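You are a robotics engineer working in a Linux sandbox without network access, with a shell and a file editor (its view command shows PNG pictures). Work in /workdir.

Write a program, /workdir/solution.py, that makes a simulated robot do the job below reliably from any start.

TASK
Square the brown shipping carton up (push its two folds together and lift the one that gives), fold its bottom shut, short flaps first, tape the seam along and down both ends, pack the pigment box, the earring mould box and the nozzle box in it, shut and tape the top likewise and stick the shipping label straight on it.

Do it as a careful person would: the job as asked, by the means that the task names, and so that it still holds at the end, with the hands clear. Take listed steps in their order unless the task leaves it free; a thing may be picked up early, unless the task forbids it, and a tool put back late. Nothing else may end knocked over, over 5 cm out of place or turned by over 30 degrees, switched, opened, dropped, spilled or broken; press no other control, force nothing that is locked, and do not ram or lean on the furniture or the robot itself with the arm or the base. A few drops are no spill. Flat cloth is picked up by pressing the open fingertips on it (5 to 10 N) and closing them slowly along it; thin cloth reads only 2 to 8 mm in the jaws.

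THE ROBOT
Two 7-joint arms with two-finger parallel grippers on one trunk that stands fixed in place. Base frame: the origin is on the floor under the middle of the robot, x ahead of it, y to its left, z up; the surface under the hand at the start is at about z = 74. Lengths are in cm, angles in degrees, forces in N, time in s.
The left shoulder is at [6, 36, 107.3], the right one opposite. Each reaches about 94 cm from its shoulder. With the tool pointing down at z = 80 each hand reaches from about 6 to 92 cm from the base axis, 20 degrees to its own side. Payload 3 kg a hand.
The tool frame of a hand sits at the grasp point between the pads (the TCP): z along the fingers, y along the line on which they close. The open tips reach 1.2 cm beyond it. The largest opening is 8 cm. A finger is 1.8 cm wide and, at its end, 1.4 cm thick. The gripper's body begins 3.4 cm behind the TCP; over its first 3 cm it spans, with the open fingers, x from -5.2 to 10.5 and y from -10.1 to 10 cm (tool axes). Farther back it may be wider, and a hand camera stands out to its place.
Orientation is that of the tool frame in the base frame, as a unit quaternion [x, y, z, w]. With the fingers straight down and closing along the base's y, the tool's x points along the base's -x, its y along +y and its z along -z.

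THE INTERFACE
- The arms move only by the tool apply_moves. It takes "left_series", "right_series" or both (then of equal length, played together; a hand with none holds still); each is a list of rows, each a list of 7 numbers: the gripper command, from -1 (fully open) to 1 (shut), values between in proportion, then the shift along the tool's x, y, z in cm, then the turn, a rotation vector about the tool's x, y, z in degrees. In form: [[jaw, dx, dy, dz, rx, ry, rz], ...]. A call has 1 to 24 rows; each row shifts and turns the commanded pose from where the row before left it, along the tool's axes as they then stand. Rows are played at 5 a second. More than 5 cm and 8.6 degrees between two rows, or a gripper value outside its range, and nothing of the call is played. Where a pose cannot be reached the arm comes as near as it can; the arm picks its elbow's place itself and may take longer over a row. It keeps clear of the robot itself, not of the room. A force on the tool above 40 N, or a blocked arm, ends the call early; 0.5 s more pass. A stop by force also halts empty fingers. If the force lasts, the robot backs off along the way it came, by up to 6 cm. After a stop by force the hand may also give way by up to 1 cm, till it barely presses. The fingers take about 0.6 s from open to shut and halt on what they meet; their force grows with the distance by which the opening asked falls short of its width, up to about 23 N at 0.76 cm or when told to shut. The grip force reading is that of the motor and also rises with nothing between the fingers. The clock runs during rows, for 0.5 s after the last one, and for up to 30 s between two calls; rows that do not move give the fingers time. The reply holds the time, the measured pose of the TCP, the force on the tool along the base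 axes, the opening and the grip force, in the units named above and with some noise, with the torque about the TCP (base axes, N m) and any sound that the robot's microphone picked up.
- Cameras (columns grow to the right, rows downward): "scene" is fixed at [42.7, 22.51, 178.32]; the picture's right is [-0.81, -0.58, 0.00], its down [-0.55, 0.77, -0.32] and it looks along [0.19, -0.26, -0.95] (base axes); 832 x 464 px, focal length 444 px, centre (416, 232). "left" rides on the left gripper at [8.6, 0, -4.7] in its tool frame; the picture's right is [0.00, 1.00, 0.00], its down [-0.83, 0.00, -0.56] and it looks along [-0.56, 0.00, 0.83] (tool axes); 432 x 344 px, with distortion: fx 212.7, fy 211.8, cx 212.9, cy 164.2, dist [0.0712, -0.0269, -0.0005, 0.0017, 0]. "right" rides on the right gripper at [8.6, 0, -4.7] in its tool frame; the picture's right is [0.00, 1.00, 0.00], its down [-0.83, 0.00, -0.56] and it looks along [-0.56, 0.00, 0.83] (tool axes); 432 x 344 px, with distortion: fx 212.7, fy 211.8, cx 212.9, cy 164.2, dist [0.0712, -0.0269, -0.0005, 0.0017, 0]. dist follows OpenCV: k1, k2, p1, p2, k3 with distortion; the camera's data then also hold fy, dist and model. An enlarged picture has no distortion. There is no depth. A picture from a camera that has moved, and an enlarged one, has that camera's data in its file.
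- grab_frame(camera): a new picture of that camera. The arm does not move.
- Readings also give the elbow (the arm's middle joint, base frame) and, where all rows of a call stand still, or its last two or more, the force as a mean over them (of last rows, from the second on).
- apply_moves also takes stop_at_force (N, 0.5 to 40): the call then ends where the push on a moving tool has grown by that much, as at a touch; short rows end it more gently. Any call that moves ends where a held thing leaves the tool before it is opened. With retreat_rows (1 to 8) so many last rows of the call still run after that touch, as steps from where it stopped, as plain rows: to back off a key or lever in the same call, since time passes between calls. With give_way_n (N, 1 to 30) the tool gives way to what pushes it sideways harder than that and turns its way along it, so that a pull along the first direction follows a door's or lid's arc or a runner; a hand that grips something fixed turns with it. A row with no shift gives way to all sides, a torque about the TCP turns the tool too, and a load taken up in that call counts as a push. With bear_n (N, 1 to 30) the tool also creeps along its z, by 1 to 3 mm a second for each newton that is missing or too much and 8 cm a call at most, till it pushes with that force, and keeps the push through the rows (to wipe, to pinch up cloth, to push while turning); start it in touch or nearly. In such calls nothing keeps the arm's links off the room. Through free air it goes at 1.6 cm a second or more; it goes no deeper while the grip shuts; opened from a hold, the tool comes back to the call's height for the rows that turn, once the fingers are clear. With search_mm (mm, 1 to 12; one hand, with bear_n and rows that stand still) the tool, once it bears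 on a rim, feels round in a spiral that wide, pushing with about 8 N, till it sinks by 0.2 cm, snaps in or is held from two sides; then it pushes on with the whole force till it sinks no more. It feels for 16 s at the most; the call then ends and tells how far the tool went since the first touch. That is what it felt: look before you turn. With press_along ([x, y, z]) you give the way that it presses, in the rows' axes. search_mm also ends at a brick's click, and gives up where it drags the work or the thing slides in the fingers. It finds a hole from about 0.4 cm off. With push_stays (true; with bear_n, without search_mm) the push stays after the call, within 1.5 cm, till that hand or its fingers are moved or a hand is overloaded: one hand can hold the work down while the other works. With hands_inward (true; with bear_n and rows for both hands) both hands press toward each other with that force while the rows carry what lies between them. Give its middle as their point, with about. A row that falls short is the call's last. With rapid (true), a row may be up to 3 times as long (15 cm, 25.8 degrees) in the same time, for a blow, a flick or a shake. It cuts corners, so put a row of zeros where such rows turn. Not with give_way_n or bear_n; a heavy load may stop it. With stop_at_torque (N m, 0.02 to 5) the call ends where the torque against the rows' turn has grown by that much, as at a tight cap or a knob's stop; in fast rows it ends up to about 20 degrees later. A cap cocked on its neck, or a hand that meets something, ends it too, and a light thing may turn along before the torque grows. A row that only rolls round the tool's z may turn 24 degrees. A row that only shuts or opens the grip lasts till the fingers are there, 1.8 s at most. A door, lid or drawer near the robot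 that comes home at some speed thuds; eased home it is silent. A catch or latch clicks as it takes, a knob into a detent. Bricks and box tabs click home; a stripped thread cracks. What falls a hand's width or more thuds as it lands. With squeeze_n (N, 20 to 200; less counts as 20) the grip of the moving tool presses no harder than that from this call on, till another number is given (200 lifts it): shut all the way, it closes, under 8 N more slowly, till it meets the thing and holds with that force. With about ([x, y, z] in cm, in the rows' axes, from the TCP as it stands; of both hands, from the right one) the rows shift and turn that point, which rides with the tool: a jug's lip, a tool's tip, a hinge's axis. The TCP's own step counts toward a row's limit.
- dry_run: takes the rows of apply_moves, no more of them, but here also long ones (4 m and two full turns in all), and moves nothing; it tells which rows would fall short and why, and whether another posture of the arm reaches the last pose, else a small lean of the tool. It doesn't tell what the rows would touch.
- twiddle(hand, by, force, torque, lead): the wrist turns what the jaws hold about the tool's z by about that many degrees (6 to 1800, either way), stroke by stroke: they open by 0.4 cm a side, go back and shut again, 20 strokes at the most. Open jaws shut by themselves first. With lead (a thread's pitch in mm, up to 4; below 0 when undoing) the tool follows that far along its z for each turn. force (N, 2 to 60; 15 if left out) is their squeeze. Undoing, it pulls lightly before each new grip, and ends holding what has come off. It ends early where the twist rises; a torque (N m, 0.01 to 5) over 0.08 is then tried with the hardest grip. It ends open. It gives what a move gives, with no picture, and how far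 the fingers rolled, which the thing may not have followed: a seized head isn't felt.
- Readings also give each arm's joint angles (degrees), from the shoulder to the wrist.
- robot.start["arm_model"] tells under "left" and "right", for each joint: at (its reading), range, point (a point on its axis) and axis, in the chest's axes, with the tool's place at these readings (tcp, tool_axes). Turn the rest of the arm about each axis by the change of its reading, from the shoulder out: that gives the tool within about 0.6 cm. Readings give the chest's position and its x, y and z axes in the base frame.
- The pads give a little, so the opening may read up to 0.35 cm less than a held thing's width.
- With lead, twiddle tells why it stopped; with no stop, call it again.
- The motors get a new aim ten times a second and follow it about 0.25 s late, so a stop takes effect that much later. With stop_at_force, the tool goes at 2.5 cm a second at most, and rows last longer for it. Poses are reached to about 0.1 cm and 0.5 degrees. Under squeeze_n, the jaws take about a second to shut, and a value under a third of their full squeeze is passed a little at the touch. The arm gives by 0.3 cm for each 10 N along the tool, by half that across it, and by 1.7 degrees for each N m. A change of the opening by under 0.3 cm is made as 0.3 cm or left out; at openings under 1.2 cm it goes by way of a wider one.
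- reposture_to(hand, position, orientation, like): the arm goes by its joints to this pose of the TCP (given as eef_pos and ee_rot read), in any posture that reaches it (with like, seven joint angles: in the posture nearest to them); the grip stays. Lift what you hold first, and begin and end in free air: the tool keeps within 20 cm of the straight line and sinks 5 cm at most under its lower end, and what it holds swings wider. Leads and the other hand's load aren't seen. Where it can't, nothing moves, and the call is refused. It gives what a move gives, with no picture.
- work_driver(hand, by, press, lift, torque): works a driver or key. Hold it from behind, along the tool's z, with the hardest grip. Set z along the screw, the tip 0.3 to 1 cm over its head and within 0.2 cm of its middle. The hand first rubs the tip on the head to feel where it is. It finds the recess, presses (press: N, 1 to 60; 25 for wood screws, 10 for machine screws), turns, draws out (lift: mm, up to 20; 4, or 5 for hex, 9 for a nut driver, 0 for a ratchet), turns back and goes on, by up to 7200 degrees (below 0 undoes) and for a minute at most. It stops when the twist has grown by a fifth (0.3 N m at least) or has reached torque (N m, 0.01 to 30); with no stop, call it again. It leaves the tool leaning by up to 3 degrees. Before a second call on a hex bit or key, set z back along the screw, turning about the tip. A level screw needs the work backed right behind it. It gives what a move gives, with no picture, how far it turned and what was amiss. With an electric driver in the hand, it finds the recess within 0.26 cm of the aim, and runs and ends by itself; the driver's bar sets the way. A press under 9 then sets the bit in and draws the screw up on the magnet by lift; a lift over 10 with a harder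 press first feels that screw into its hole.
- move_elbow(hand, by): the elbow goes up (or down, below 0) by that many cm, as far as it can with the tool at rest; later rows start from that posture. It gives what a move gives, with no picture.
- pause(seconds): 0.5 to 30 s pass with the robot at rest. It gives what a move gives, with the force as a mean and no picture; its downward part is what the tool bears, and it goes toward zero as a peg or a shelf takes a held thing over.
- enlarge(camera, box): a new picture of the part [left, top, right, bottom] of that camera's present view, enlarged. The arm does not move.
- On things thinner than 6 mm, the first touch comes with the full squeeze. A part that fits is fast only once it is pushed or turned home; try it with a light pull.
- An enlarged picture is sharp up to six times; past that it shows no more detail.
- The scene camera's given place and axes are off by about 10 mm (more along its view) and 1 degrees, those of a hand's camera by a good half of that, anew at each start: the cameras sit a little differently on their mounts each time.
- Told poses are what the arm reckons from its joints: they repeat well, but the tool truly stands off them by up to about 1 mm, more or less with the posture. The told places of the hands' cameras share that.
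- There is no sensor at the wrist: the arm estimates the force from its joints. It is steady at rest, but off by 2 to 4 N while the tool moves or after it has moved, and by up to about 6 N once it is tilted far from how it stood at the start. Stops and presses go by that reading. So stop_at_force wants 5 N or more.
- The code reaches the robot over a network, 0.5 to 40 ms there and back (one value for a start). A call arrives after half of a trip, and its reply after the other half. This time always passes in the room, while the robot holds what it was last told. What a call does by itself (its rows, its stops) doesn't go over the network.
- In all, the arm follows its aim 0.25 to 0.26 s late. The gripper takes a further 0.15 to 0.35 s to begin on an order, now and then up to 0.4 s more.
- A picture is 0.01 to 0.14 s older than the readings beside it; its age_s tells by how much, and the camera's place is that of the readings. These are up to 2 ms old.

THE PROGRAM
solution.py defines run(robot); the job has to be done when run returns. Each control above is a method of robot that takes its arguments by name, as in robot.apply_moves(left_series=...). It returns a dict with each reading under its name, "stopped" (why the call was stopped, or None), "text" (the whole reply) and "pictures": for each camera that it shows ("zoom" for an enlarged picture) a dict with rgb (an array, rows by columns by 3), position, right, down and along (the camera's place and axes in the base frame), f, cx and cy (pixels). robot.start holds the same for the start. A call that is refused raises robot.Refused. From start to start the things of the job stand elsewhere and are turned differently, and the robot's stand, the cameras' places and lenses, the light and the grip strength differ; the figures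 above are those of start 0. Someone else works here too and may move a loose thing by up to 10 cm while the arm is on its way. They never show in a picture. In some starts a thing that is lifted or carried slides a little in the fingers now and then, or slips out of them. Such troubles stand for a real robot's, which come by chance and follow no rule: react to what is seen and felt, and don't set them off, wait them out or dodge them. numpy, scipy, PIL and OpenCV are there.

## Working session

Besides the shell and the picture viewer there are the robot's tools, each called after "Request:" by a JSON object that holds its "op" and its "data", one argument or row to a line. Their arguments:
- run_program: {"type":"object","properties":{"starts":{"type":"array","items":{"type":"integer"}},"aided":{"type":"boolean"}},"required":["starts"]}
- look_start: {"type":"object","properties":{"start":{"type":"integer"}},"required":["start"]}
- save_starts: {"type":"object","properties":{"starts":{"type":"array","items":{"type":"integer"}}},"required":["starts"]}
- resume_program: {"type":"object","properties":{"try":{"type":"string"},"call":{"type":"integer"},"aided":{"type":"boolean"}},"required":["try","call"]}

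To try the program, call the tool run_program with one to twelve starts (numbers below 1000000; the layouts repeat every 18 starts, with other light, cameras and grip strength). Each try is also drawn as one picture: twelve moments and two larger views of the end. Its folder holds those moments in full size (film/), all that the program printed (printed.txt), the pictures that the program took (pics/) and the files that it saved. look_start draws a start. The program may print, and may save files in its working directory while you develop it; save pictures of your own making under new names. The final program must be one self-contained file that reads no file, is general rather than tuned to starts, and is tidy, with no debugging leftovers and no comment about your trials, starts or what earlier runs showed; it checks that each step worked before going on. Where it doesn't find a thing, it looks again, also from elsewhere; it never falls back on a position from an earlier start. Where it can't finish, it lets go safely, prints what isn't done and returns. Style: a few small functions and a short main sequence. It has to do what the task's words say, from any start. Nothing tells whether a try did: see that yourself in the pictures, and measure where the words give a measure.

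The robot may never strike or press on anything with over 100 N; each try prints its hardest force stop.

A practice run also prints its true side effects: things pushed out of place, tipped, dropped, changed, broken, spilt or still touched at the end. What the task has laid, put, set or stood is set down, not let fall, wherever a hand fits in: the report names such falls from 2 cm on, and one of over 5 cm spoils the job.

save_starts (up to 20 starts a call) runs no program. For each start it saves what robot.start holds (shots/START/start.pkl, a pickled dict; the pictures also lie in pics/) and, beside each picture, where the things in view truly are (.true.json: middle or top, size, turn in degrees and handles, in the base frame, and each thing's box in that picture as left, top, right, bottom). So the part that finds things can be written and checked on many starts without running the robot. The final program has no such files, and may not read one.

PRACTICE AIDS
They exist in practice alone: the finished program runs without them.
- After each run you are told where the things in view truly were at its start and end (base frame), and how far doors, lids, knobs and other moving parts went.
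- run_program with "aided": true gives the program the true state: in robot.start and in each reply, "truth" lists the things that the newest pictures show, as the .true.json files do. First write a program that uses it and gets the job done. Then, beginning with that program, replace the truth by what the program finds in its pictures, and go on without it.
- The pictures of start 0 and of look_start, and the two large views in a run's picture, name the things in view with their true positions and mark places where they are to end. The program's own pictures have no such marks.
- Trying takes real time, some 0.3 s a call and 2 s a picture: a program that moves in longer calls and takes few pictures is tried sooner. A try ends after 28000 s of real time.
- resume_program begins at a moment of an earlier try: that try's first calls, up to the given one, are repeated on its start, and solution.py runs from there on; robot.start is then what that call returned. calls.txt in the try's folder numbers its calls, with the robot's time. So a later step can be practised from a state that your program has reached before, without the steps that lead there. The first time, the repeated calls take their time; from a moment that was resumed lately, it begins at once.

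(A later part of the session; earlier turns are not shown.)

```bash
cd /workdir && ls src dev | head -80 && wc -l src/*.py && grep -n "rip" src/*.py
```

```text
dev:
W.pkl
a1.py
arms2.py
c1.py
cal.py
e1.py
e10.py
e11.py
e12.py
e13.py
e14.py
e15.py
e16.py
e17.py
e18.py
e19.py
e2.py
e20.py
e21.py
e22.py
e23.py
e24.py
e25.py
e26.py
e27.py
e3.py
e4.py
e5.py
e6.py
e7.py
e8.py
e9.py
ed.py
ex.py
f1.py
fake.py
fl.py
from.sh
g1.py
ghost.py
gs.py
gunlib.py
gv.py
gv2.py
hook.py
ikstudy.py
kin.py
l1.py
lab.py
lay2.py
layouts.py
lays.py
lib.py
log.txt
mk.sh
mont.py
off.py
p1.py
peek.py
picks.py
plan.py
q1.py
q2.py
r1.py
r2.py
s1.py
s2.py
s3.py
st2.py
st3.py
st4.py
st5.py
step.py
steps.py
sum.py
sv.py
t1.py
take_exp.py
take_exp2.py
  192 src/10_geometry.py
  127 src/20_motion.py
  294 src/30_vision.py
  100 src/40_bench.py
  300 src/50_steps.py
  258 src/60_tape.py
  225 src/70_pack.py
   61 src/90_main.py
 1557 total
src/10_geometry.py:38:HANDLE = np.array([-4.2, -1.77, 2.9])   # where the tape gun is gripped, in its own frame
src/20_motion.py:84:    def grip(self, hand, gap, **options):
src/40_bench.py:17:        self.first_middle = self.gun_home = self.label_grip = None
src/50_steps.py:195:    arms.grip('right', 0, squeeze_n=20)
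src/50_steps.py:197:    arms.grip('right', 4)
src/60_tape.py:5:def gun_grip(slip=np.zeros(6)):
src/60_tape.py:11:def holding(grip, point, place, axes):
src/60_tape.py:13:    tool = axes @ grip.axes.T
src/60_tape.py:14:    return Pose(place - axes @ point - tool @ grip.at, tool, 0)
src/60_tape.py:17:def roller_at(carton, grip, ahead, up, tilt):
src/60_tape.py:22:    return holding(grip, ROLLER, place, np.column_stack([nose, np.cross(nose, left), -left]))
src/60_tape.py:25:def over_gun(gun, grip, up):
src/60_tape.py:26:    return holding(grip, np.zeros(3), gun.at + up * Z, gun.axes.T)
src/60_tape.py:55:    pose = over_gun(gun, gun_grip(), 0) if gun.parts is tape_gun else by_end(gun, 3.9)
src/60_tape.py:101:    require(arms.grip('right', 0, squeeze_n=200) > 1.2, 'the gun is not in the fingers')
src/60_tape.py:107:    arms.grip('right', 5)
src/60_tape.py:132:    arms.reposture('right', raised('right', over_gun(gun, gun_grip(), 14)), TAPING)
src/60_tape.py:133:    arms.travel(right=over_gun(gun, gun_grip(), 14)._replace(gap=4.5))
src/60_tape.py:137:    arms.move(right=over_gun(gun, gun_grip(), 3)._replace(gap=4.5))
src/60_tape.py:138:    arms.move(1, 1, right=over_gun(gun, gun_grip(), 0)._replace(gap=4.5))
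src/60_tape.py:139:    require(arms.grip('right', 0, squeeze_n=200) > 1.2, 'the gun is not in the fingers')
src/60_tape.py:142:def lay_gun_down(bench, grip):
src/60_tape.py:147:    arms.move(right=over_gun(gun, grip, 32))
src/60_tape.py:148:    arms.move(2.5, right=over_gun(gun, grip, 2))
src/60_tape.py:149:    arms.move(0.5, 2, right=over_gun(gun, grip, 0))
src/60_tape.py:150:    arms.grip('right', 4.5)
src/60_tape.py:153:def measure_grip(bench):
src/60_tape.py:165:        grip = gun_grip(slip)
src/60_tape.py:166:        return [view.project(hand.at + (grip.at + gun_handle(-4.05) @ grip.axes.T) @ hand.axes.T)]
src/60_tape.py:169:    return gun_grip(slip)
src/60_tape.py:172:def lay_tape(bench, grip):
src/60_tape.py:183:        arms.move(step, 2, right=[roller_at(carton, grip, *station) for station in stations])
src/60_tape.py:185:        return carton.axes @ (hand.at + hand.axes @ (grip.at + grip.axes @ ROLLER) - top(0, 0, 0))
src/60_tape.py:203:        if 'rip' not in arms.sounds:
src/60_tape.py:206:    require('rip' in arms.sounds, 'the tape did not take')
src/60_tape.py:208:    grip = shifted(grip, (height - 1.2) * grip.axes[:, 0])
src/60_tape.py:228:    require('rip' in arms.sounds[heard:], 'no tape ran down the near wall')
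src/60_tape.py:232:    arms, carton, grip = bench.arms, bench.carton, gun_grip()
src/60_tape.py:237:        arms.move(3, right=roller_at(carton, grip, 14, 8, 10))
src/60_tape.py:239:            arms.reposture('right', roller_at(carton, grip, 14, 8, 10), joints.tolist())
src/60_tape.py:240:        grip = measure_grip(bench)
src/60_tape.py:241:        lay_tape(bench, grip)
src/60_tape.py:245:                lay_gun_down(bench, grip)
src/60_tape.py:256:        lay_gun_down(bench, gun_grip())
src/70_pack.py:16:    """Ways (hand, pose) to put the fingertips on top of a box that is too far off to be gripped."""
src/70_pack.py:53:    """Grip the box; gives the hand, and how far the box hangs below its TCP."""
src/70_pack.py:62:    require(bench.arms.grip(hand, 0, squeeze_n=20) > 2, f'the {box.name} is not in the fingers')
src/70_pack.py:83:    arms.grip(hand, width + 1.2)
src/70_pack.py:143:    """Pinch the end that overhangs the feeder and peel the label off, in a grip in which it can be laid, too."""
src/70_pack.py:148:    def at(ahead, up, gap, *grip):
src/70_pack.py:149:        return label_hand(label.at + (ahead - 3.4) * label.axes[0] + (7.5 + up) * Z, label.axes[0], 50, gap, *grip)
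src/70_pack.py:158:    grip = swing, 0 if left_bend(at(0, 0, 3, swing)) > 0 else 180
src/70_pack.py:161:    bend_left_wrist(arms, [at(ahead, up, 3.2, *grip) for ahead in (10, 15, 5) for up in (25, 20)])
src/70_pack.py:162:    arms.move(hold=1, left=at(1, 12, 3.2, *grip))
src/70_pack.py:164:    arms.move(2, left=[at(-2, 4, 3.2, *grip), at(-2, 0.4, 3.2, *grip)])
src/70_pack.py:165:    arms.move(0.6, 2, left=[at(0.3, 0.2, 3.2, *grip), at(0.6, 1.2, 2, *grip)])
src/70_pack.py:166:    arms.move(hold=3, left=at(0.6, 1.8, 0.6, *grip))
src/70_pack.py:167:    bench.label_grip, bench.waiting_gap['left'] = (way, grip), 0
src/70_pack.py:168:    arms.grip('left', 0, squeeze_n=200)
src/70_pack.py:169:    arms.move(0.5, left=[at(0.3, 3, 0, *grip), at(1, 6, 0, *grip), at(3, 14, 0, *grip)])
src/70_pack.py:170:    arms.move(left=at(4, 18, 0, *grip))
src/70_pack.py:176:    if bench.label_grip is None or bench.look(bench.label, 'scene', within=1):
src/70_pack.py:189:    arms, carton, (way, grip) = bench.arms, bench.carton, bench.label_grip
src/70_pack.py:192:        return label_hand(label_spot(carton, way, ahead, up), way * carton.axes[0], pitch, gap, *grip)
src/70_pack.py:202:    arms.grip('left', 1.3)
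src/70_pack.py:210:    arms, carton, (way, _) = bench.arms, bench.carton, bench.label_grip
src/70_pack.py:220:    carton, (way, _) = bench.carton, bench.label_grip
src/90_main.py:8:        if arms.holds(hand) and arms.grip(hand, 0) > 1.2:
src/90_main.py:11:            arms.grip(hand, arms.pose(hand).gap + 1.5)
```

```bash
cd /workdir && cat src/60_tape.py
```

```text
# ------------------------------------------------------------------------------------ taping

def gun_grip(slip=np.zeros(6)):
    """The gun's pose in the tool frame, once it has slipped by this shift and turn."""
    axes = leaning(-X, 17.6).T @ turned(slip[3:])
    return Pose(axes @ (slip[:3] - HANDLE), axes, 0)


def holding(grip, point, place, axes):
    """The hand's pose that brings this point of the gun to the place, with the gun along these axes."""
    tool = axes @ grip.axes.T
    return Pose(place - axes @ point - tool @ grip.at, tool, 0)


def roller_at(carton, grip, ahead, up, tilt):
    """The roller over the seam, measured from the middle of the top, with the gun's nose tilted from straight down."""
    far, left, _ = carton.axes
    nose = sin(tilt) * far - cos(tilt) * Z
    place = rim(carton) + ahead * far + (CARD / 2 + up) * Z
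    return holding(grip, ROLLER, place, np.column_stack([nose, np.cross(nose, left), -left]))


def over_gun(gun, grip, up):
    return holding(grip, np.zeros(3), gun.at + up * Z, gun.axes.T)


def by_end(gun, height, spin=0):
    """The fingers round the end of the handle."""
    end = gun.solids()[0][:8].mean(0) * (X + Y) + 2.3 * gun.axes[0]
    return Pose(end + (TABLE + height) * Z, leaning(-gun.axes[0]) @ turned(spin * Z), 0)


def stands(gun):
    return (gun.colour, gun.parts) in ON_EDGE


def tipping(gun, cloud, shift=0):
    """The room, the hand and its poses to push a standing gun onto its plate; a level push would only slide it."""
    foot, options = gun.solids()[1].mean(0) * (X + Y) + TABLE * Z + shift, []
    way = gun.axes[1] if gun.parts is ON_EDGE[0][1] else -gun.axes[1]
    beyond = cloud.query(foot + 9 * way + 3 * Z)[0] - 5.5
    for lean, hand, side in itertools.product((25, 10), HANDS, (1, -1)):
        path = [touching(foot + ahead * way + up * Z, leaning(-side * way, side * lean), 0)
                for ahead, up in ((-6, 6.8), (0, 11.3), (3, 11))]
        options.append((min(beyond, *(access(cloud, hand, pose) for pose in path[::2])), hand, path))
    return choose(options, lambda option: option[0])


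def room_at(gun, cloud, shift=0):
    """The room for the hand that deals with the gun as it lies, or that far from there."""
    if stands(gun):
        return tipping(gun, cloud, shift)[0]
    pose = over_gun(gun, gun_grip(), 0) if gun.parts is tape_gun else by_end(gun, 3.9)
    return access(cloud, 'right', shifted(pose, shift))


def off_home(bench):
    return np.linalg.norm(bench.gun.solids()[0] - bench.gun_home.solids()[0], axis=1).max()


def draw_gun_clear(bench, cloud):
    """Put the fingertips on the tape roll and slide the gun to where the hand has room, homeward if it can be."""
    arms, gun = bench.arms, bench.gun
    top = gun.at + np.array([3.7, 0.88 if gun.parts is tape_gun else -2.65, 5.5]) @ gun.axes
    top = gun.solids()[1].mean(0) + 5.3 * Z if stands(gun) else top

    def on_roll(lean, side, up=0, shift=0):
        return touching(top + shift + (up + 0.9 * sin(abs(lean))) * Z, leaning(heading(side), lean), 2.5)

    def astray(pull):
        return np.linalg.norm(gun.at + pull - bench.gun_home.at)

    def room(pull):
        swept = np.vstack([solid + part * pull for solid in gun.solids() for part in (0.5, 1)])
        return min(room_at(gun, cloud, pull), cloud.query(swept)[0].min() - 1, (12 - astray(pull)) / 3)

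    def hand_room(way):
        return min(access(cloud, 'right', on_roll(*way, 0, shift)) for shift in (0, pull))
    pulls = [length * heading(angle) for length in (5, 8, 11) for angle in range(0, 360, 20)]
    pull = choose(sorted(pulls, key=astray), room)
    way = choose(itertools.product((20, -35, -45), range(0, 360, 15)), hand_room, 3)
    require(hand_room(way) > -1, 'the hand does not get at the gun')
    arms.travel(right=above('right', on_roll(*way), 12))
    arms.move(2, right=on_roll(*way, 1))
    arms.move(0.6, right=[on_roll(*way, -0.45), on_roll(*way, -0.45, pull), on_roll(*way, 2, pull)])


def turn_gun_up(bench, cloud):
    """Lift the gun by the end of its handle, spin it the right side up and lay it down nose first."""
    arms, gun = bench.arms, bench.gun

    def hanging(lying, nose, tilt, spin=0, up=0):
        at = by_end(lying, 28.8 * cos(tilt) + 3.2 * sin(tilt) + up).at + (nose - 30 * sin(tilt)) * lying.axes[0]
        return Pose(at, leaning(-lying.axes[0], 28) @ turned(spin * Z), 0)
    arms.travel(right=above('right', by_end(gun, 0), 16)._replace(gap=5))
    bench.confirm(gun, 'right')
    grasp = choose([by_end(gun, height) for height in (2.3, 3.2, 3.9)], lambda pose: margin(cloud, right=[pose]), 0.3)
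    arms.move(1.5, 1, right=grasp._replace(gap=5))
    require(arms.grip('right', 0, squeeze_n=200) > 1.2, 'the gun is not in the fingers')
    goal = bench.gun_home if np.linalg.norm(gun.at - bench.gun_home.at) < 20 else gun
    nose = choose(range(26, 7, -2), lambda ahead: spare_reach('right', hanging(goal, ahead, 0)))
    lifted, spun = hanging(gun, 10, 0, 0, 7), hanging(goal, nose, 0, 180, 7)
    arms.move(1.5, right=[drawn_in('right', lifted), drawn_in('right', spun)])
    arms.move(1.5, 1, right=[*(hanging(goal, nose, tilt, 180) for tilt in (0, 20, 35, 50, 65)), by_end(goal, 3.8, 180)])
    arms.grip('right', 5)


def find_gun(bench):
    """Find the gun, and see to it that it lies the right side up with room for the hand."""
    taller = [solid + 2.5 * Z for solid in bench.carton.solids()]       # the forearm comes low in the taping posture
    gun, cloud = bench.gun, bench.obstacles(*taller, but=bench.gun)
    for _ in range(TRIES):
        bench.find(gun, 42)
        if room_at(gun, cloud) < min(room_at(bench.gun_home, cloud), 0) - 0.5:
            draw_gun_clear(bench, cloud)
        elif stands(gun):
            _, hand, path = tipping(gun, cloud)
            bench.arms.travel(**{hand: path[0]})
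            bench.arms.move(1, 4, **{hand: path[1:]})
        elif gun.parts is not tape_gun:
            turn_gun_up(bench, cloud)
        else:
            return
    raise Trouble('the gun does not come to lie right')


def take_gun(bench):
    arms, gun = bench.arms, bench.gun
    find_gun(bench)
    arms.reposture('right', raised('right', over_gun(gun, gun_grip(), 14)), TAPING)
    arms.travel(right=over_gun(gun, gun_grip(), 14)._replace(gap=4.5))
    bench.confirm(gun, 'right')
    if off_home(bench) < 1.5:
        bench.gun_home.place = gun.place.copy()
    arms.move(right=over_gun(gun, gun_grip(), 3)._replace(gap=4.5))
    arms.move(1, 1, right=over_gun(gun, gun_grip(), 0)._replace(gap=4.5))
    require(arms.grip('right', 0, squeeze_n=200) > 1.2, 'the gun is not in the fingers')


def lay_gun_down(bench, grip):
    arms, gun = bench.arms, bench.gun
    gun.place = bench.gun_home.place.copy()
    arms.move(2, right=shifted(arms.aim['right'], 8 * Z))
    bench.park('left')
    arms.move(right=over_gun(gun, grip, 32))
    arms.move(2.5, right=over_gun(gun, grip, 2))
    arms.move(0.5, 2, right=over_gun(gun, grip, 0))
    arms.grip('right', 4.5)


def measure_grip(bench):
    """How the gun really sits in the right hand, from two views of its handle."""
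    hand, views = bench.arms.pose('right'), []

    def beside(turn):
        return viewpoint(hand.at + 2 * Z, heading(bench.carton.place[2] + turn), 29, 18)
    first = choose(range(75, 116, 5), lambda turn: spare_reach('left', beside(turn)))
    for turn in (first, first + 40):
        bench.arms.move(hold=2, left=beside(turn))
        views.append(bench.view('left', bench.gun, ['left']))

    def shapes(slip, view):
        grip = gun_grip(slip)
        return [view.project(hand.at + (grip.at + gun_handle(-4.05) @ grip.axes.T) @ hand.axes.T)]
    slip, quality = fit(views, 'red', shapes, np.zeros(6), [1, 0.02, 0.15, 0.1, 0.5, 0.1])
    require(quality > 0.5, 'the gun is not seen in the hand')
    return gun_grip(slip)


def lay_tape(bench, grip):
    """Roll the tape up the far wall, along the seam and down the near wall, and tear it off.

    The arm and the fingers give where the roller presses, so their readings tell where the card really is.
    """
    arms, carton = bench.arms, bench.carton

    def top(ahead, aside, up):
        return rim(carton) + np.array([ahead, aside, CARD / 2 + up]) @ carton.axes

    def roll(step, *stations):
        arms.move(step, 2, right=[roller_at(carton, grip, *station) for station in stations])
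        hand = arms.pose('right')
        return carton.axes @ (hand.at + hand.axes @ (grip.at + grip.axes @ ROLLER) - top(0, 0, 0))

    def on_seam(aside, up):
        return touching(top(-5.2, aside, up), leaning(heading(carton.place[2] + 135), 15), 7.2)

    def on_edge(aside, up):
        return touching(top(0, aside, up), leaning(carton.axes[1], 30), 5.2, TIP + 0.9 * X)
    arms.move(left=on_seam(12, 14))
    bench.confirm(carton, 'left', 'scene')
    roll(3, (13.5, -3.8, 10))
    arms.settle('right')
    arms.move(left=[on_seam(3, 8.5), on_seam(0, 6.5)])
    arms.move(0.7, 2, left=on_seam(0, -0.7))
    carton.place[4:] = 90
    require(bench.look(carton, 'left', 'scene', within=2, turns=(-4, 0, 4)), 'the seam is out of sight')
    arms.sounds.clear()
    carton.place[:2] += (roll(0.5, (13.5, -3.8, 10), (10.7, -3.8, 10))[0] - 11.4) * carton.axes[0, :2]
    for harder in (1, 1.5, 2):
        if 'rip' not in arms.sounds:
            roll(harder, *[(ahead, -3.8, 10) for ahead in (13, 11.2 - harder, 11.2 - harder, 11.4)])
    roll(0.5, (10.7, -3.8, 10), (10.7, -1, 10))
    require('rip' in arms.sounds, 'the tape did not take')
    height = roll(0.5, *[(10.2 + 0.5 * cos(angle), sin(angle) - 0.2, 10) for angle in (0, 30, 60, 90)], (6, 0.8, 10))[2]
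    grip = shifted(grip, (height - 1.2) * grip.axes[:, 0])
    arms.move(1, left=shifted(arms.aim['left'], 1.7 * Z))
    arms.move(left=[shifted(on_seam(8, 6), -3 * carton.axes[0]), on_edge(14, 6), on_edge(6.5, 3)])
    arms.move(0.7, 2, left=on_edge(6.5, -0.8))
    roll(1, *[(-9.7, 0.8, tilt) for tilt in range(10, 55, 4)])
    height = roll(0.3, (-10.5, 0.9, 54), (-11.6, 0.7, 54), (-12.3, 0, 54), (-12.4, -1.5, 54))[2]
    require(height < -0.7, 'the roller is caught on the rim')
    heard, gap = len(arms.sounds), arms.pose('right').gap
    for wall in np.arange(-11, -9.4, 0.25):
        roll(0.3, (wall, -1.5, 54))
        if arms.pose('right').gap > gap + 0.045:
            break
    roll(0.4, (wall, -3, 54))
    require('snap' not in arms.sounds, 'the tape tore too soon')
    for tilt in range(54, 29, -4):
        if arms.sounds[-1] != 'snap':
            roll(0.4, (wall, -4.6, tilt))
    require('snap' in arms.sounds, 'the tape did not tear off')
    roll(1.5, (-13.5, -4.6, 38), (-16, 0, 30))
    arms.move(left=[on_edge(7, 3), on_edge(22, 10)])
    require('rip' in arms.sounds[heard:], 'no tape ran down the near wall')


def tape_seam(bench):
    arms, carton, grip = bench.arms, bench.carton, gun_grip()
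    turn_to(bench, facing(carton.at))
    take_gun(bench)
    try:
        arms.rise('right')
        arms.move(3, right=roller_at(carton, grip, 14, 8, 10))
        for joints in np.linspace(arms.readings['right_joint angles'], TAPING, 4)[1:]:
            arms.reposture('right', roller_at(carton, grip, 14, 8, 10), joints.tolist())
        grip = measure_grip(bench)
        lay_tape(bench, grip)
    finally:
        try:
            if arms.holds('right'):
                lay_gun_down(bench, grip)
        except Trouble as trouble:
            print('Trying to lay the tape gun down:', trouble)
            let_go(bench)
    require(min(bench.watch(left=89, right=89, far=89, near=89)[:2]) > 65, 'the tape does not hold the flaps')


def put_gun_back(bench):
    find_gun(bench)
    if off_home(bench) > 3.5:
        take_gun(bench)
        lay_gun_down(bench, gun_grip())
        find_gun(bench)
    require(off_home(bench) <= 3.5, 'the gun is not in its place')
```

```bash
cd /workdir && ls runs/147_start415 | head -80 && grep -n -i "rip\|snap\|no tape\|Trying\|STEP" runs/147_start415/log.txt | head -80
```

```text
L001.jpg
L002.jpg
L003.jpg
L004.jpg
L005.jpg
L006.jpg
L007.jpg
L008.jpg
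L009.jpg
L010.jpg
L011.jpg
L012.jpg
L013.jpg
L014.jpg
L015.jpg
L016.jpg
L017.jpg
L018.jpg
L019.jpg
L020.jpg
L021.jpg
L022.jpg
L023.jpg
L024.jpg
L025.jpg
L026.jpg
L027.jpg
L028.jpg
L029.jpg
L030.jpg
L031.jpg
L032.jpg
L033.jpg
L034.jpg
L035.jpg
L036.jpg
L037.jpg
L038.jpg
L039.jpg
L040.jpg
L041.jpg
L042.jpg
L043.jpg
L044.jpg
L045.jpg
L046.jpg
L047.jpg
L048.jpg
L049.jpg
L050.jpg
L051.jpg
L052.jpg
L053.jpg
L054.jpg
L055.jpg
L056.jpg
L057.jpg
L058.jpg
L059.jpg
L060.jpg
L061.jpg
L062.jpg
L063.jpg
L064.jpg
L065.jpg
L066.jpg
L067.jpg
L068.jpg
L069.jpg
L070.jpg
L071.jpg
L072.jpg
L073.jpg
L074.jpg
L075.jpg
L076.jpg
L077.jpg
L078.jpg
L079.jpg
L080.jpg
69:  L28 grip q0.77 roller [-17.48  -3.28   5.57] true [-17.57  -3.31   5.38]
76:     roller 229 [11.66 -0.12 -3.72] F [ 6.6 -4.3 -4.6] T-1.04 g2.21 rip
77:     roller 230 [11.39 -0.17 -0.94] F [ 3.4 -3.2 -7.2] T-0.63 g2.21 rip
78:     roller 231 [6.39 0.05 1.28] F [ 2.9 -3.3  8.8] T-0.24 g2.21 rip, rip
80:     roller 233 [6.36 0.07 1.28] F [ 1.7 -3.2 10.1] T-0.36 g2.21 rip
82:   . 235 lay_tape:1225  heard: rip, rip, rip
83:     roller 235 [-9.57  0.08  1.28] F [-0.5 -4.4  7.8] T-0.45 g2.21 rip, rip, rip
94:   . 246 lay_tape:1237  heard: snap
95:     roller 246 [-10.85   0.19  -4.77] F [-9.4 -2.  -5.5] T0.95 g2.31 snap
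101:Trying to tape the bottom: no tape ran down the near wall
109:  L34 grip q0.74 roller [-17.41  -3.28   5.57] true [-17.43  -3.31   5.54]
116:     roller 295 [11.57 -0.   -3.72] F [ 6.3 -3.9 -6.3] T-1.00 g2.21 rip
117:     roller 296 [11.39 -0.05 -0.94] F [ 4.4 -4.8 -7.4] T-0.75 g2.21 rip
118:     roller 297 [ 6.28 -0.01  1.27] F [ 2.1 -2.5  6.3] T-0.30 g2.21 rip, rip
122:   . 301 lay_tape:1225  heard: rip, rip, rip
123:     roller 301 [-9.51  0.11  1.27] F [-1.1 -4.2  6.2] T-0.26 g2.21 rip, rip, rip
126:     roller 304 [-11.55   0.03  -1.74] F [-12.4  -2.8  -3.1] T0.96 g2.21 rip
127:     roller 305 [-11.29   0.09  -1.74] F [-12.2  -2.1  -3.5] T0.98 g2.21 rip
131:     roller 309 [-10.54   0.14  -3.16] F [-10.9  -3.3  -0.3] T1.03 g2.31 rip
135:   . 313 lay_tape:1237  heard: snap
136:     roller 313 [-10.6    0.19  -4.75] F [-9.  -3.7 -7.7] T1.11 g2.31 snap
170:     roller held 416 grip:277 pigment [ 0.14 -0.02  2.23] z 1.8 g 4.39
177:     roller held 423 grip:277 pigment [0.24 0.07 5.33] z 2.5 g 5.58
184:     roller held 442 grip:277 earring [ 0.13 -0.03  2.08] z 1.5 g 4.66
192:   . 449 grip:277 r[-1 -3  4]
193:     roller held 449 grip:277 earring [-0.52 -0.05  3.94] z 3.9 g 5.85
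202:     roller held 469 grip:277 nozzle  [ 0.06 -0.03  1.97] z 1.4 g 3.88
210:     roller held 476 grip:277 pigment [0.99 0.19 5.66] z 2.5 g 5.07
211:     roller held 476 grip:277 nozzle  [0.12 0.01 2.45] z 5.7 g 5.07
249:  L71 grip q0.77 roller [-17.54  -3.28   5.61] true [-17.54  -3.34   5.68]
256:   . 606 lay_tape:1214 l[-5  6 26] r[ 8  2 -7] heard: rip
257:     roller 606 [11.45 -0.06 -3.66] F [ 7.2 -4.  -6.7] T-1.02 g2.21 rip
258:     roller 607 [11.42 -0.08 -0.87] F [ 3.1 -4.2 -8.2] T-0.99 g2.21 rip
259:     roller 608 [6.11 0.15 1.2 ] F [ 2.6 -4.1  2.9] T-0.10 g2.21 rip, rip
263:   . 612 lay_tape:1225  heard: rip, rip, rip
264:     roller 612 [-9.67  0.02  1.18] F [-0.  -4.8  4. ] T-0.27 g2.21 rip, rip, rip
267:     roller 615 [-11.64  -0.15  -1.7 ] F [-10.7  -2.8  -2.3] T1.01 g2.18 rip
269:     roller 617 [-11.25  -0.14  -1.76] F [-11.4  -3.5  -2.5] T1.25 g2.24 rip
273:   . 621 lay_tape:1237  heard: rip, snap, rip
274:     roller 621 [-10.72   0.02  -4.77] F [-10.2  -4.3  -1.3] T1.08 g2.28 rip, snap, rip
276:   . 623 lay_tape:1237  heard: snap
277:     roller 623 [-10.63   0.    -4.81] F [-8.6 -3.5 -6.9] T1.04 g2.31 snap
301:   . 707 grip:277 r[-6 -6 16]
```

```bash
cd /workdir && cat src/90_main.py src/20_motion.py src/70_pack.py
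```

```text
# ----------------------------------------------------------------------------------- the job

def put_down(arms):
    """Lower what a hand holds until it rests on something, and open the fingers."""
    for hand, pose in arms.aim.items():
        if arms.holds(hand) and arms.grip(hand, 0) > 1.2:
            with contextlib.suppress(Trouble):
                arms.move(1, stop_at_force=8, **{hand: shifted(pose, (TABLE + 2 - pose.at[2]) * Z)})
            arms.grip(hand, arms.pose(hand).gap + 1.5)


def back_off(arms):
    arms.move(1, **{hand: shifted(pose, -2 * pose.axes[:, 2]) for hand, pose in arms.aim.items()})


def let_go(bench):
    bench.arms.settle(*HANDS)
    for action, arguments in ((put_down, [bench.arms]), (back_off, [bench.arms]), (bench.park, HANDS)):
        try:
            action(*arguments)
        except Exception as trouble:
            print('While letting go:', trouble)


def attempt(bench, title, step, *arguments):
    for number in range(TRIES):
        try:
            if number and step is not survey:
                bench.watch()
            step(bench, *arguments)
            return True
        except Exception as trouble:
            print(f'Trying to {title}: {trouble}')
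            let_go(bench)
    return False


def shutting(end):
    return [(f'open the long {end} flaps out', spread_long_flaps)] * (end == 'bottom') + [
        (f'fold the far {end} flap', fold_short_flap, 'far'), (f'fold the near {end} flap', fold_short_flap, 'near'),
        (f'fold the long {end} flaps', fold_long_flaps), (f'tape the {end}', tape_seam), CAN_WAIT]


CAN_WAIT = ('put the tape gun aside', put_gun_back)
STEPS = [('find the things', survey), ('square the carton up', square_up), ('stand it up', stand_on_top_flaps),
         ('turn it lengthwise', bring_to_work_place), *shutting('bottom'), ('turn it over', turn_over),
         ('open the long top flaps out', spread_long_flaps), ('pack the pigment box', pack, 'pigment box', -1),
         ('pack the earring mould box', pack, 'earring mould box', 1), ('pack the nozzle box', pack, 'nozzle box', -1),
         ('bring the carton back', bring_to_work_place), *shutting('top'),
         ('take the label', take_label), ('stick the label on', stick_label), ('see it sit straight', check_label),
         ('put the tape gun back', put_gun_back)]


def run(robot):
    bench = Bench(robot)
    undone = list(itertools.dropwhile(lambda step: attempt(bench, *step) or step is CAN_WAIT, STEPS))
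    bench.waiting_gap['left'] = 8
    let_go(bench)
    print('Not done: ' + ', '.join(step[0] for step in undone) if undone else 'Done.')

# ------------------------------------------------------------------------------------ motion

def blend(hand, first, last):
    """Tool axes on the way between two poses, never twisting through the wrist's dead zone."""
    turn = turn_of(first.axes.T @ last.axes)
    if flat(first) or flat(last) or np.linalg.norm(turn) < 15:
        return lambda part: first.axes @ turned(part * turn)

    def axes_at(part, start=attitude(hand, first)[0], end=attitude(hand, last)[0]):
        now = start + part * (end - start)
        return turned(now * [1, 1, 0]) @ leaning(heading(now[2]))
    return axes_at


class Arms:
    """Moves the hands through poses in the base frame and keeps the latest readings."""

    def __init__(self, robot):
        self.robot, self.readings, self.sounds = robot, robot.start, []
        self.aim = {hand: self.pose(hand) for hand in HANDS}

    def pose(self, hand):
        axes = Rotation.from_quat(self.readings[hand + '_ee_rot']).as_matrix()
        return Pose(np.array(self.readings[hand + '_eef_pos']), axes, self.readings[hand + '_finger_gap'])

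    def holds(self, hand):
        return self.aim[hand].gap == 0 and self.pose(hand).gap > 1.2

    def contorted(self, hand):
        return flat(self.pose(hand)) or abs(self.readings[hand + '_joint angles'][2]) > 50

    def settle(self, *hands):
        """Take the measured pose as the one from which the next rows count."""
        for hand in hands:
            self.aim[hand] = self.pose(hand)._replace(gap=self.aim[hand].gap)

    def note(self, reply):
        self.readings = reply
        for line in re.findall('heard: (.*)', reply['text']):
            self.sounds += re.findall(r'\w+', line)

    def wait(self, seconds):
        self.note(self.robot.pause(seconds=seconds))

    def move(self, step=4.0, hold=0, left=None, right=None, **options):
        """Lead the hands in step through their poses, and rest at the end for so many rows."""
        ways = {hand: [self.aim[hand]] + ([way] if isinstance(way, Pose) else list(way))
                for hand, way in zip(HANDS, (left, right)) if way is not None}
        paths = {hand: [] for hand in ways}
        for i in range(1, max(map(len, ways.values()), default=0)):
            legs = {hand: (way[min(i - 1, len(way) - 1)], way[min(i, len(way) - 1)]) for hand, way in ways.items()}
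            axes = {hand: blend(hand, a, b) for hand, (a, b) in legs.items()}
            swing = max(np.linalg.norm(turn_of(at(part).T @ at(part + 0.1)))
                        for at in axes.values() for part in (0, 0.45, 0.9)) * 10
            length = max(np.linalg.norm(b.at - a.at) for a, b in legs.values())
            count = max(1, int(np.ceil(max(length / step, swing / 7.5) - 1e-6)))
            for hand, (a, b) in legs.items():
                paths[hand] += [Pose(a.at + part * (b.at - a.at), axes[hand](part), b.gap)
                                for part in np.arange(1, count + 1) / count]
        paths = {hand: path + path[-1:] * hold for hand, path in paths.items()}
        while any(paths.values()):
            played = self.play({hand: path[:24] for hand, path in paths.items()}, options)
            paths = {hand: path[played:] for hand, path in paths.items()}

    def play(self, paths, options):
        """Send one call; gives the number of rows played, since a row that falls a little short ends it."""
        series = {}
        for hand, path in paths.items():
            series[hand + '_series'] = [
                [float(np.clip(1 - b.gap / 4, -1, 1)), *map(float, a.axes.T @ (b.at - a.at)),
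                 *map(float, turn_of(a.axes.T @ b.axes))] for a, b in zip([self.aim[hand]] + path, path)]
        self.note(self.robot.apply_moves(**series, **options))
        stopped = self.readings['stopped']
        short = dict(re.findall(r'(\w+) hand out of reach\D*(\d+)', self.readings['text']))
        played = min(map(int, short.values()), default=24)
        self.aim.update({hand: path[:played][-1] for hand, path in paths.items()})
        misses = [np.linalg.norm(self.pose(hand).at - self.aim[hand].at) for hand in short]
        self.settle(*(paths if stopped else short))
        require(not stopped, f'a move was stopped: {stopped}')
        require(max(misses, default=0) < 0.95, 'a hand could not get where it had to')
        return played

    def grip(self, hand, gap, **options):
        self.move(**{hand: self.aim[hand]._replace(gap=gap)}, hold=4, **options)
        return self.pose(hand).gap

    def rise(self, *hands):
        self.move(**{hand: raised(hand, self.aim[hand]) for hand in hands if self.aim[hand].at[2] < SAFE - 3})

    def travel(self, **goals):
        """Go up, across and down to these poses."""
        self.rise(*goals)
        self.move(hold=1, **{hand: [raised(hand, pose), pose] for hand, pose in goals.items()})
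        self.settle(*goals)

    def reposture(self, hand, pose, like):
        """Go by the joints to a pose in free air, in the posture nearest to these angles."""
        require(self.pose(hand).at[2] > SAFE - 10, f'the {hand} hand does not come free')
        self.note(self.robot.reposture_to(hand=hand, position=pose.at.tolist(), like=like,
                                          orientation=Rotation.from_matrix(pose.axes).as_quat().tolist()))
        self.settle(hand)

    def retire(self, **goals):
        """Travel to poses in free air and take the usual posture there, with the elbow up."""
        if_possible = contextlib.suppress(Trouble, self.robot.Refused)
        for _ in range(8):
            with if_possible:
                self.rise(*goals)
        with if_possible:
            for hand in filter(self.contorted, goals):
                self.reposture(hand, goals[hand], UPRIGHT)
        with if_possible:
            self.travel(**goals)
        for hand, pose in goals.items():
            self.reposture(hand, pose, UPRIGHT)


def both(pairs):
    """A list of (left, right) poses as the arguments of Arms.move."""
    return dict(zip(HANDS, map(list, zip(*pairs))))


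def viewpoint(target, side, distance, slope):
    """The pose from which a hand's camera looks down at the target from that side."""
    return touching(target + distance * (cos(slope) * side + sin(slope) * Z), leaning(side, 56 - slope), 8, CAMERA)



# ---------------------------------------------------------------------- packing and labelling

def grasps(box):
    """Ways (hand, pose) to take the box by the top of its sides, clear of the table, the upright ones first."""
    _, width, height = np.ptp(box.parts()[0], axis=0)
    for lean, hand, side in itertools.product((0, 8, 14, 20, 30), HANDS[::-1], (box.axes[0], -box.axes[0])):
        axes = turned(lean * unit(np.cross(Z, SHOULDER[hand] - box.at))) @ leaning(side)
        tips = height - 0.65 - width / 2 * abs(axes[2, 1])
        if tips - (width / 2 + 2.4) * abs(axes[2, 1]) > 0.35:
            yield hand, touching(box.at + tips * Z, axes, width + 2)


def drags(box):
    """Ways (hand, pose) to put the fingertips on top of a box that is too far off to be gripped."""
    for hand in HANDS:
        axes = leaning(heading(bearing(box.at - SHOULDER[hand])), -35)
        yield hand, touching(box.at + (box.parts()[0][:, 2].max() - 0.3) * Z, axes, 1, TIP_EDGE)


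def plan_reach(bench, box, ways, spots=()):
    """Where the carton should stand (here or on one of the spots) for a hand to get at the box, and the best way."""
    carton, things, options = bench.carton, bench.obstacles(), []
    for spot in sorted([carton.at, *spots], key=lambda spot: np.linalg.norm(spot - carton.at)):
        place = np.r_[spot[:2], min(carton.place[2], bearing(spot - SHOULDER['right']) + 12), carton.place[3:]]
        cloud = bench.obstacles(*carton.solids(place), but=box)
        slide = np.linspace(carton.at, spot, 5)[1:] + 2 * Z
        free = things.query(slide)[0].min() - 12 if any(spot - carton.at) else np.inf
        for hand, pose in ways(box):
            reach = min(spare_reach(arm, Pose(spot + ahead * carton.axes[0] + 15 * Z, leaning(X), 4))
                        for arm, ahead in ((hand, 5), ('right', -11))) - 1
            options.append((min(free, reach, access(cloud, hand, pose)), place[:3], hand, pose))
    return choose(options, lambda option: option[0], 0.7)[1:]


def reach_for(bench, box, ways):
    """Move the carton aside if need be and bring a hand to the box in one of these ways; gives the way taken."""
    arms = bench.arms
    spots = [bench.first_middle + [dx, dy, 0] for dx in (-3, 1) for dy in range(-20, 21, 5)]
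    bring(bench, plan_reach(bench, box, ways, spots)[0])
    hand, planned = plan_reach(bench, box, ways)[1:]
    bench.park(*set(HANDS) - {hand})
    arms.travel(**{hand: above(hand, planned, 11)})
    bench.confirm(box, hand)
    pose = min((pose for _, pose in ways(box)), key=lambda pose: np.linalg.norm(pose.axes - planned.axes))
    arms.move(**{hand: [above(hand, pose, 8), shifted(pose, 2 * Z)]})
    arms.move(0.7, 1, **{hand: pose})
    return hand, pose


def take_box(bench, box):
    """Grip the box; gives the hand, and how far the box hangs below its TCP."""
    bench.look(box, 'scene')
    if max(itertools.starmap(spare_reach, grasps(box))) < 0.3:
        hand, pose = reach_for(bench, box, drags)
        pull = 5.5 * heading(bearing(SHOULDER[hand] - box.at))
        bench.arms.move(0.7, **{hand: [shifted(pose, pull), shifted(pose, pull + 2 * Z)]})
        box.place[:2] += pull[:2]
        bench.find(box)
    hand, grasp = reach_for(bench, box, grasps)
    require(bench.arms.grip(hand, 0, squeeze_n=20) > 2, f'the {box.name} is not in the fingers')
    return hand, np.max((box.solids()[0] - grasp.at) @ grasp.axes[:, 2])


def lower_into(bench, hand, end, hang):
    """Carry the held box just over the flaps and set it down at one end of the carton, or as low as the hand gets."""
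    arms, carton = bench.arms, bench.carton
    start = carton.axes @ (arms.aim[hand].at - carton.at)
    high, low = 18.7 + hang, max(DEEPEST, bench.filled[end] + hang)

    def at(ahead, aside, up, gap=0):
        return Pose(carton.at + np.array([ahead, aside, up]) @ carton.axes, leaning(-end * carton.axes[0]), gap)
    beside = at(*(16 * start[:2] / abs(start[:2]).max()), high)
    arms.move(3, 1, **{hand: [above(hand, arms.aim[hand], high - start[2]), drawn_in(hand, beside)]})
    arms.settle(hand)
    bench.look(carton, *CAMERAS)
    width = arms.pose(hand).gap
    require(width > 2, 'the box has slipped out')
    over = at(*np.clip(start[:2], -3.5, 3.5), high)
    arms.move(3, **{hand: [over, at(2.5 * end, 0, 14), at(3.5 * end, 0, low + 1.3)]})
    arms.move(0.6, 2, **{hand: at(4.7 * end, 0, low)})
    arms.grip(hand, width + 1.2)
    arms.move(2, 1, **{hand: [at(2.5 * end, 0, up, width + 1.2) for up in (10, 24)]})


def seen_inside(bench, box, camera):
    floor = bench.carton.at + np.mgrid[-9:10, -6:7, 4:5].T @ bench.carton.axes
    return np.nansum(bench.view(camera, box).shows(box.colour, floor)) > 8


def pack(bench, name, end):
    """Put the box at the near (-1) or far (1) end of the carton."""
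    box = next(box for box in bench.boxes if box.name == name)
    bench.park(*HANDS)
    if seen_inside(bench, box, 'scene'):
        print(f'The {name} lies in the carton, but may have fallen there.')
    else:
        hand, hang = take_box(bench, box)
        lower_into(bench, hand, end, hang)
        require(seen_inside(bench, box, hand), f'the {name} is not seen in the carton')
    bench.watch(far=0, near=0)
    bench.filled[end] += box.parts()[0][:, 2].max()
    bench.boxes.remove(box)


def label_hand(tip, toward, pitch, gap, swing, roll=0):
    """The jaws on both faces of a label that points that way and down, with the wrist swung aside."""
    axes = frame(cos(pitch) * toward - sin(pitch) * Z, np.cross(Z, toward))
    return touching(tip - 0.6 * abs(sin(swing)) * axes[:, 2], axes @ turned(swing * Y) @ turned(roll * Z), gap)


def bend_left_wrist(arms, poses):
    """Go to one of these poses in free air with the wrist bent sideways, so that the tool can lie flat."""
    for pose in poses:
        with contextlib.suppress(arms.robot.Refused):
            return arms.reposture('left', pose, [15, 10, 15, 120, -65 * np.sign(left_bend(pose)), 50, -20])
    raise Trouble('the left wrist does not get into place')


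def label_spot(carton, way, ahead, up):
    """A point over the left flap, from the middle of the label, which is laid away from the robot (1) or toward it."""
    return rim(carton) + np.array([way * (ahead - 2.5), 3.5, CARD / 2 + up]) @ carton.axes


def push_out(bench):
    """Push the shut carton away from the robot if the arms would be cramped in labelling it."""
    arms, carton = bench.arms, bench.carton
    by = 54 - np.linalg.norm((carton.at - SHOULDER['right'])[:2])

    def behind(ahead, up):
        point = rim(carton) + (ahead - LONG / 2 - CARD) * carton.axes[0] + up * Z
        return touching(point, leaning(carton.axes[0]), 8, TIP + 0.9 * X)
    if by > 5:
        arms.travel(left=behind(-2, 10))
        bench.confirm(carton, *CAMERAS)
        arms.move(1.5, left=[behind(-2, -2.5), behind(by, -2.5), behind(by - 2, 3)])
        carton.place[:2] += by * carton.axes[0, :2]
        bench.watch()


def peel_label(bench):
    """Pinch the end that overhangs the feeder and peel the label off, in a grip in which it can be laid, too."""
    arms, carton, label, cloud = bench.arms, bench.carton, bench.label, bench.obstacles(but=bench.label)
    push_out(bench)
    bench.find(label, 15)

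    def at(ahead, up, gap, *grip):
        return label_hand(label.at + (ahead - 3.4) * label.axes[0] + (7.5 + up) * Z, label.axes[0], 50, gap, *grip)

    def room(option):
        way, swing = option
        taking = at(0, 0, 3, swing)
        laying = label_hand(label_spot(carton, way, -3, 2), way * carton.axes[0], 50, 0, swing)
        distance = np.linalg.norm(wrist_of(taking) - SHOULDER['left'])
        return min(distance - 32, (abs(left_bend(taking)) - 35) / 5, margin(cloud, left=[taking, laying]) - 1)
    way, swing = choose([(1, 0), (1, -15), (1, 15), (1, -30), (1, 30), (-1, 55)], room)
    grip = swing, 0 if left_bend(at(0, 0, 3, swing)) > 0 else 180
    turn_to(bench, min(carton.place[2], 18, 25 - way * swing))
    bench.park(*HANDS)
    bend_left_wrist(arms, [at(ahead, up, 3.2, *grip) for ahead in (10, 15, 5) for up in (25, 20)])
    arms.move(hold=1, left=at(1, 12, 3.2, *grip))
    require(bench.look(label, 'left', within=3), 'the label is not seen on the feeder')
    arms.move(2, left=[at(-2, 4, 3.2, *grip), at(-2, 0.4, 3.2, *grip)])
    arms.move(0.6, 2, left=[at(0.3, 0.2, 3.2, *grip), at(0.6, 1.2, 2, *grip)])
    arms.move(hold=3, left=at(0.6, 1.8, 0.6, *grip))
    bench.label_grip, bench.waiting_gap['left'] = (way, grip), 0
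    arms.grip('left', 0, squeeze_n=200)
    arms.move(0.5, left=[at(0.3, 3, 0, *grip), at(1, 6, 0, *grip), at(3, 14, 0, *grip)])
    arms.move(left=at(4, 18, 0, *grip))
    arms.reposture('left', bench.parked('left'), UPRIGHT)


def take_label(bench):
    bench.park(*HANDS)
    if bench.label_grip is None or bench.look(bench.label, 'scene', within=1):
        peel_label(bench)
    require(not bench.look(bench.label, 'scene', within=1), 'the label stayed on the feeder')


def presser(carton, way, ahead, up, back=0):
    """A fingertip of the right hand over the label."""
    axes = leaning(heading(carton.place[2] - 90 + 55 * way), 28)
    return touching(label_spot(carton, way, ahead, up), axes, 8, TIP + [0.9, 4.7 * way, back])


def lay_label(bench):
    """Lay the label along the left flap; the right hand holds it down while the left lets go."""
    arms, carton, (way, grip) = bench.arms, bench.carton, bench.label_grip

    def giver(ahead, up, pitch, gap=0):
        return label_hand(label_spot(carton, way, ahead, up), way * carton.axes[0], pitch, gap, *grip)
    bench.watch()
    arms.move(right=viewpoint(rim(carton), -carton.axes[1], 45, 40))
    bend_left_wrist(arms, [giver(-1.6, 22, pitch) for pitch in (35, 50, 42, 58)])
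    arms.move(hold=1, left=giver(-1.6, 8, 35))
    bench.confirm(carton, 'right', 'scene')
    arms.move(0.6, 2, left=[giver(-1.6, 5.7, 35), giver(-2.4, 4.2, 40), giver(-2.9, 2.7, 45), giver(-3.2, 1.7, 50)])
    arms.move(right=[shifted(presser(carton, way, 4, 0, back), -aside * carton.axes[1])
                     for back, aside in ((12, 10), (6, 0), (2, 0))])
    arms.move(0.5, 2, right=presser(carton, way, 4, -0.6))
    arms.grip('left', 1.3)
    bench.waiting_gap['left'] = 8
    arms.move(0.5, left=[giver(-5, 2.1, 50, 1.3), giver(-8, 4.2, 50, 1.3)])
    arms.move(left=[shifted(giver(-8, up, 50, 1.3), aside * carton.axes[1]) for aside, up in ((14, 7), (20, 16))])


def stick_label(bench):
    """Lay the label, unless it lies already, and dab it down from end to end."""
    arms, carton, (way, _) = bench.arms, bench.carton, bench.label_grip
    if bench.waiting_gap['left']:
        arms.travel(right=presser(carton, way, 4, 5))
    else:
        lay_label(bench)
    arms.move(0.6, right=[presser(carton, way, ahead, up)
                          for ahead in np.linspace(4, -4, 7) for up in (0.8, -0.5, -0.5, 0.8)])


def check_label(bench):
    carton, (way, _) = bench.carton, bench.label_grip
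    bench.watch()
    place = [*label_spot(carton, way, 0, 0)[:2], carton.place[2]]
    label = Thing('label', 'white', cuboid(*LABEL, 10.55, 10.45), place)
    require(bench.look(label, *CAMERAS, within=4), 'the label is not seen on the carton')
    require(abs(label.place[2] - carton.place[2]) < 6, 'the label is not straight')
```

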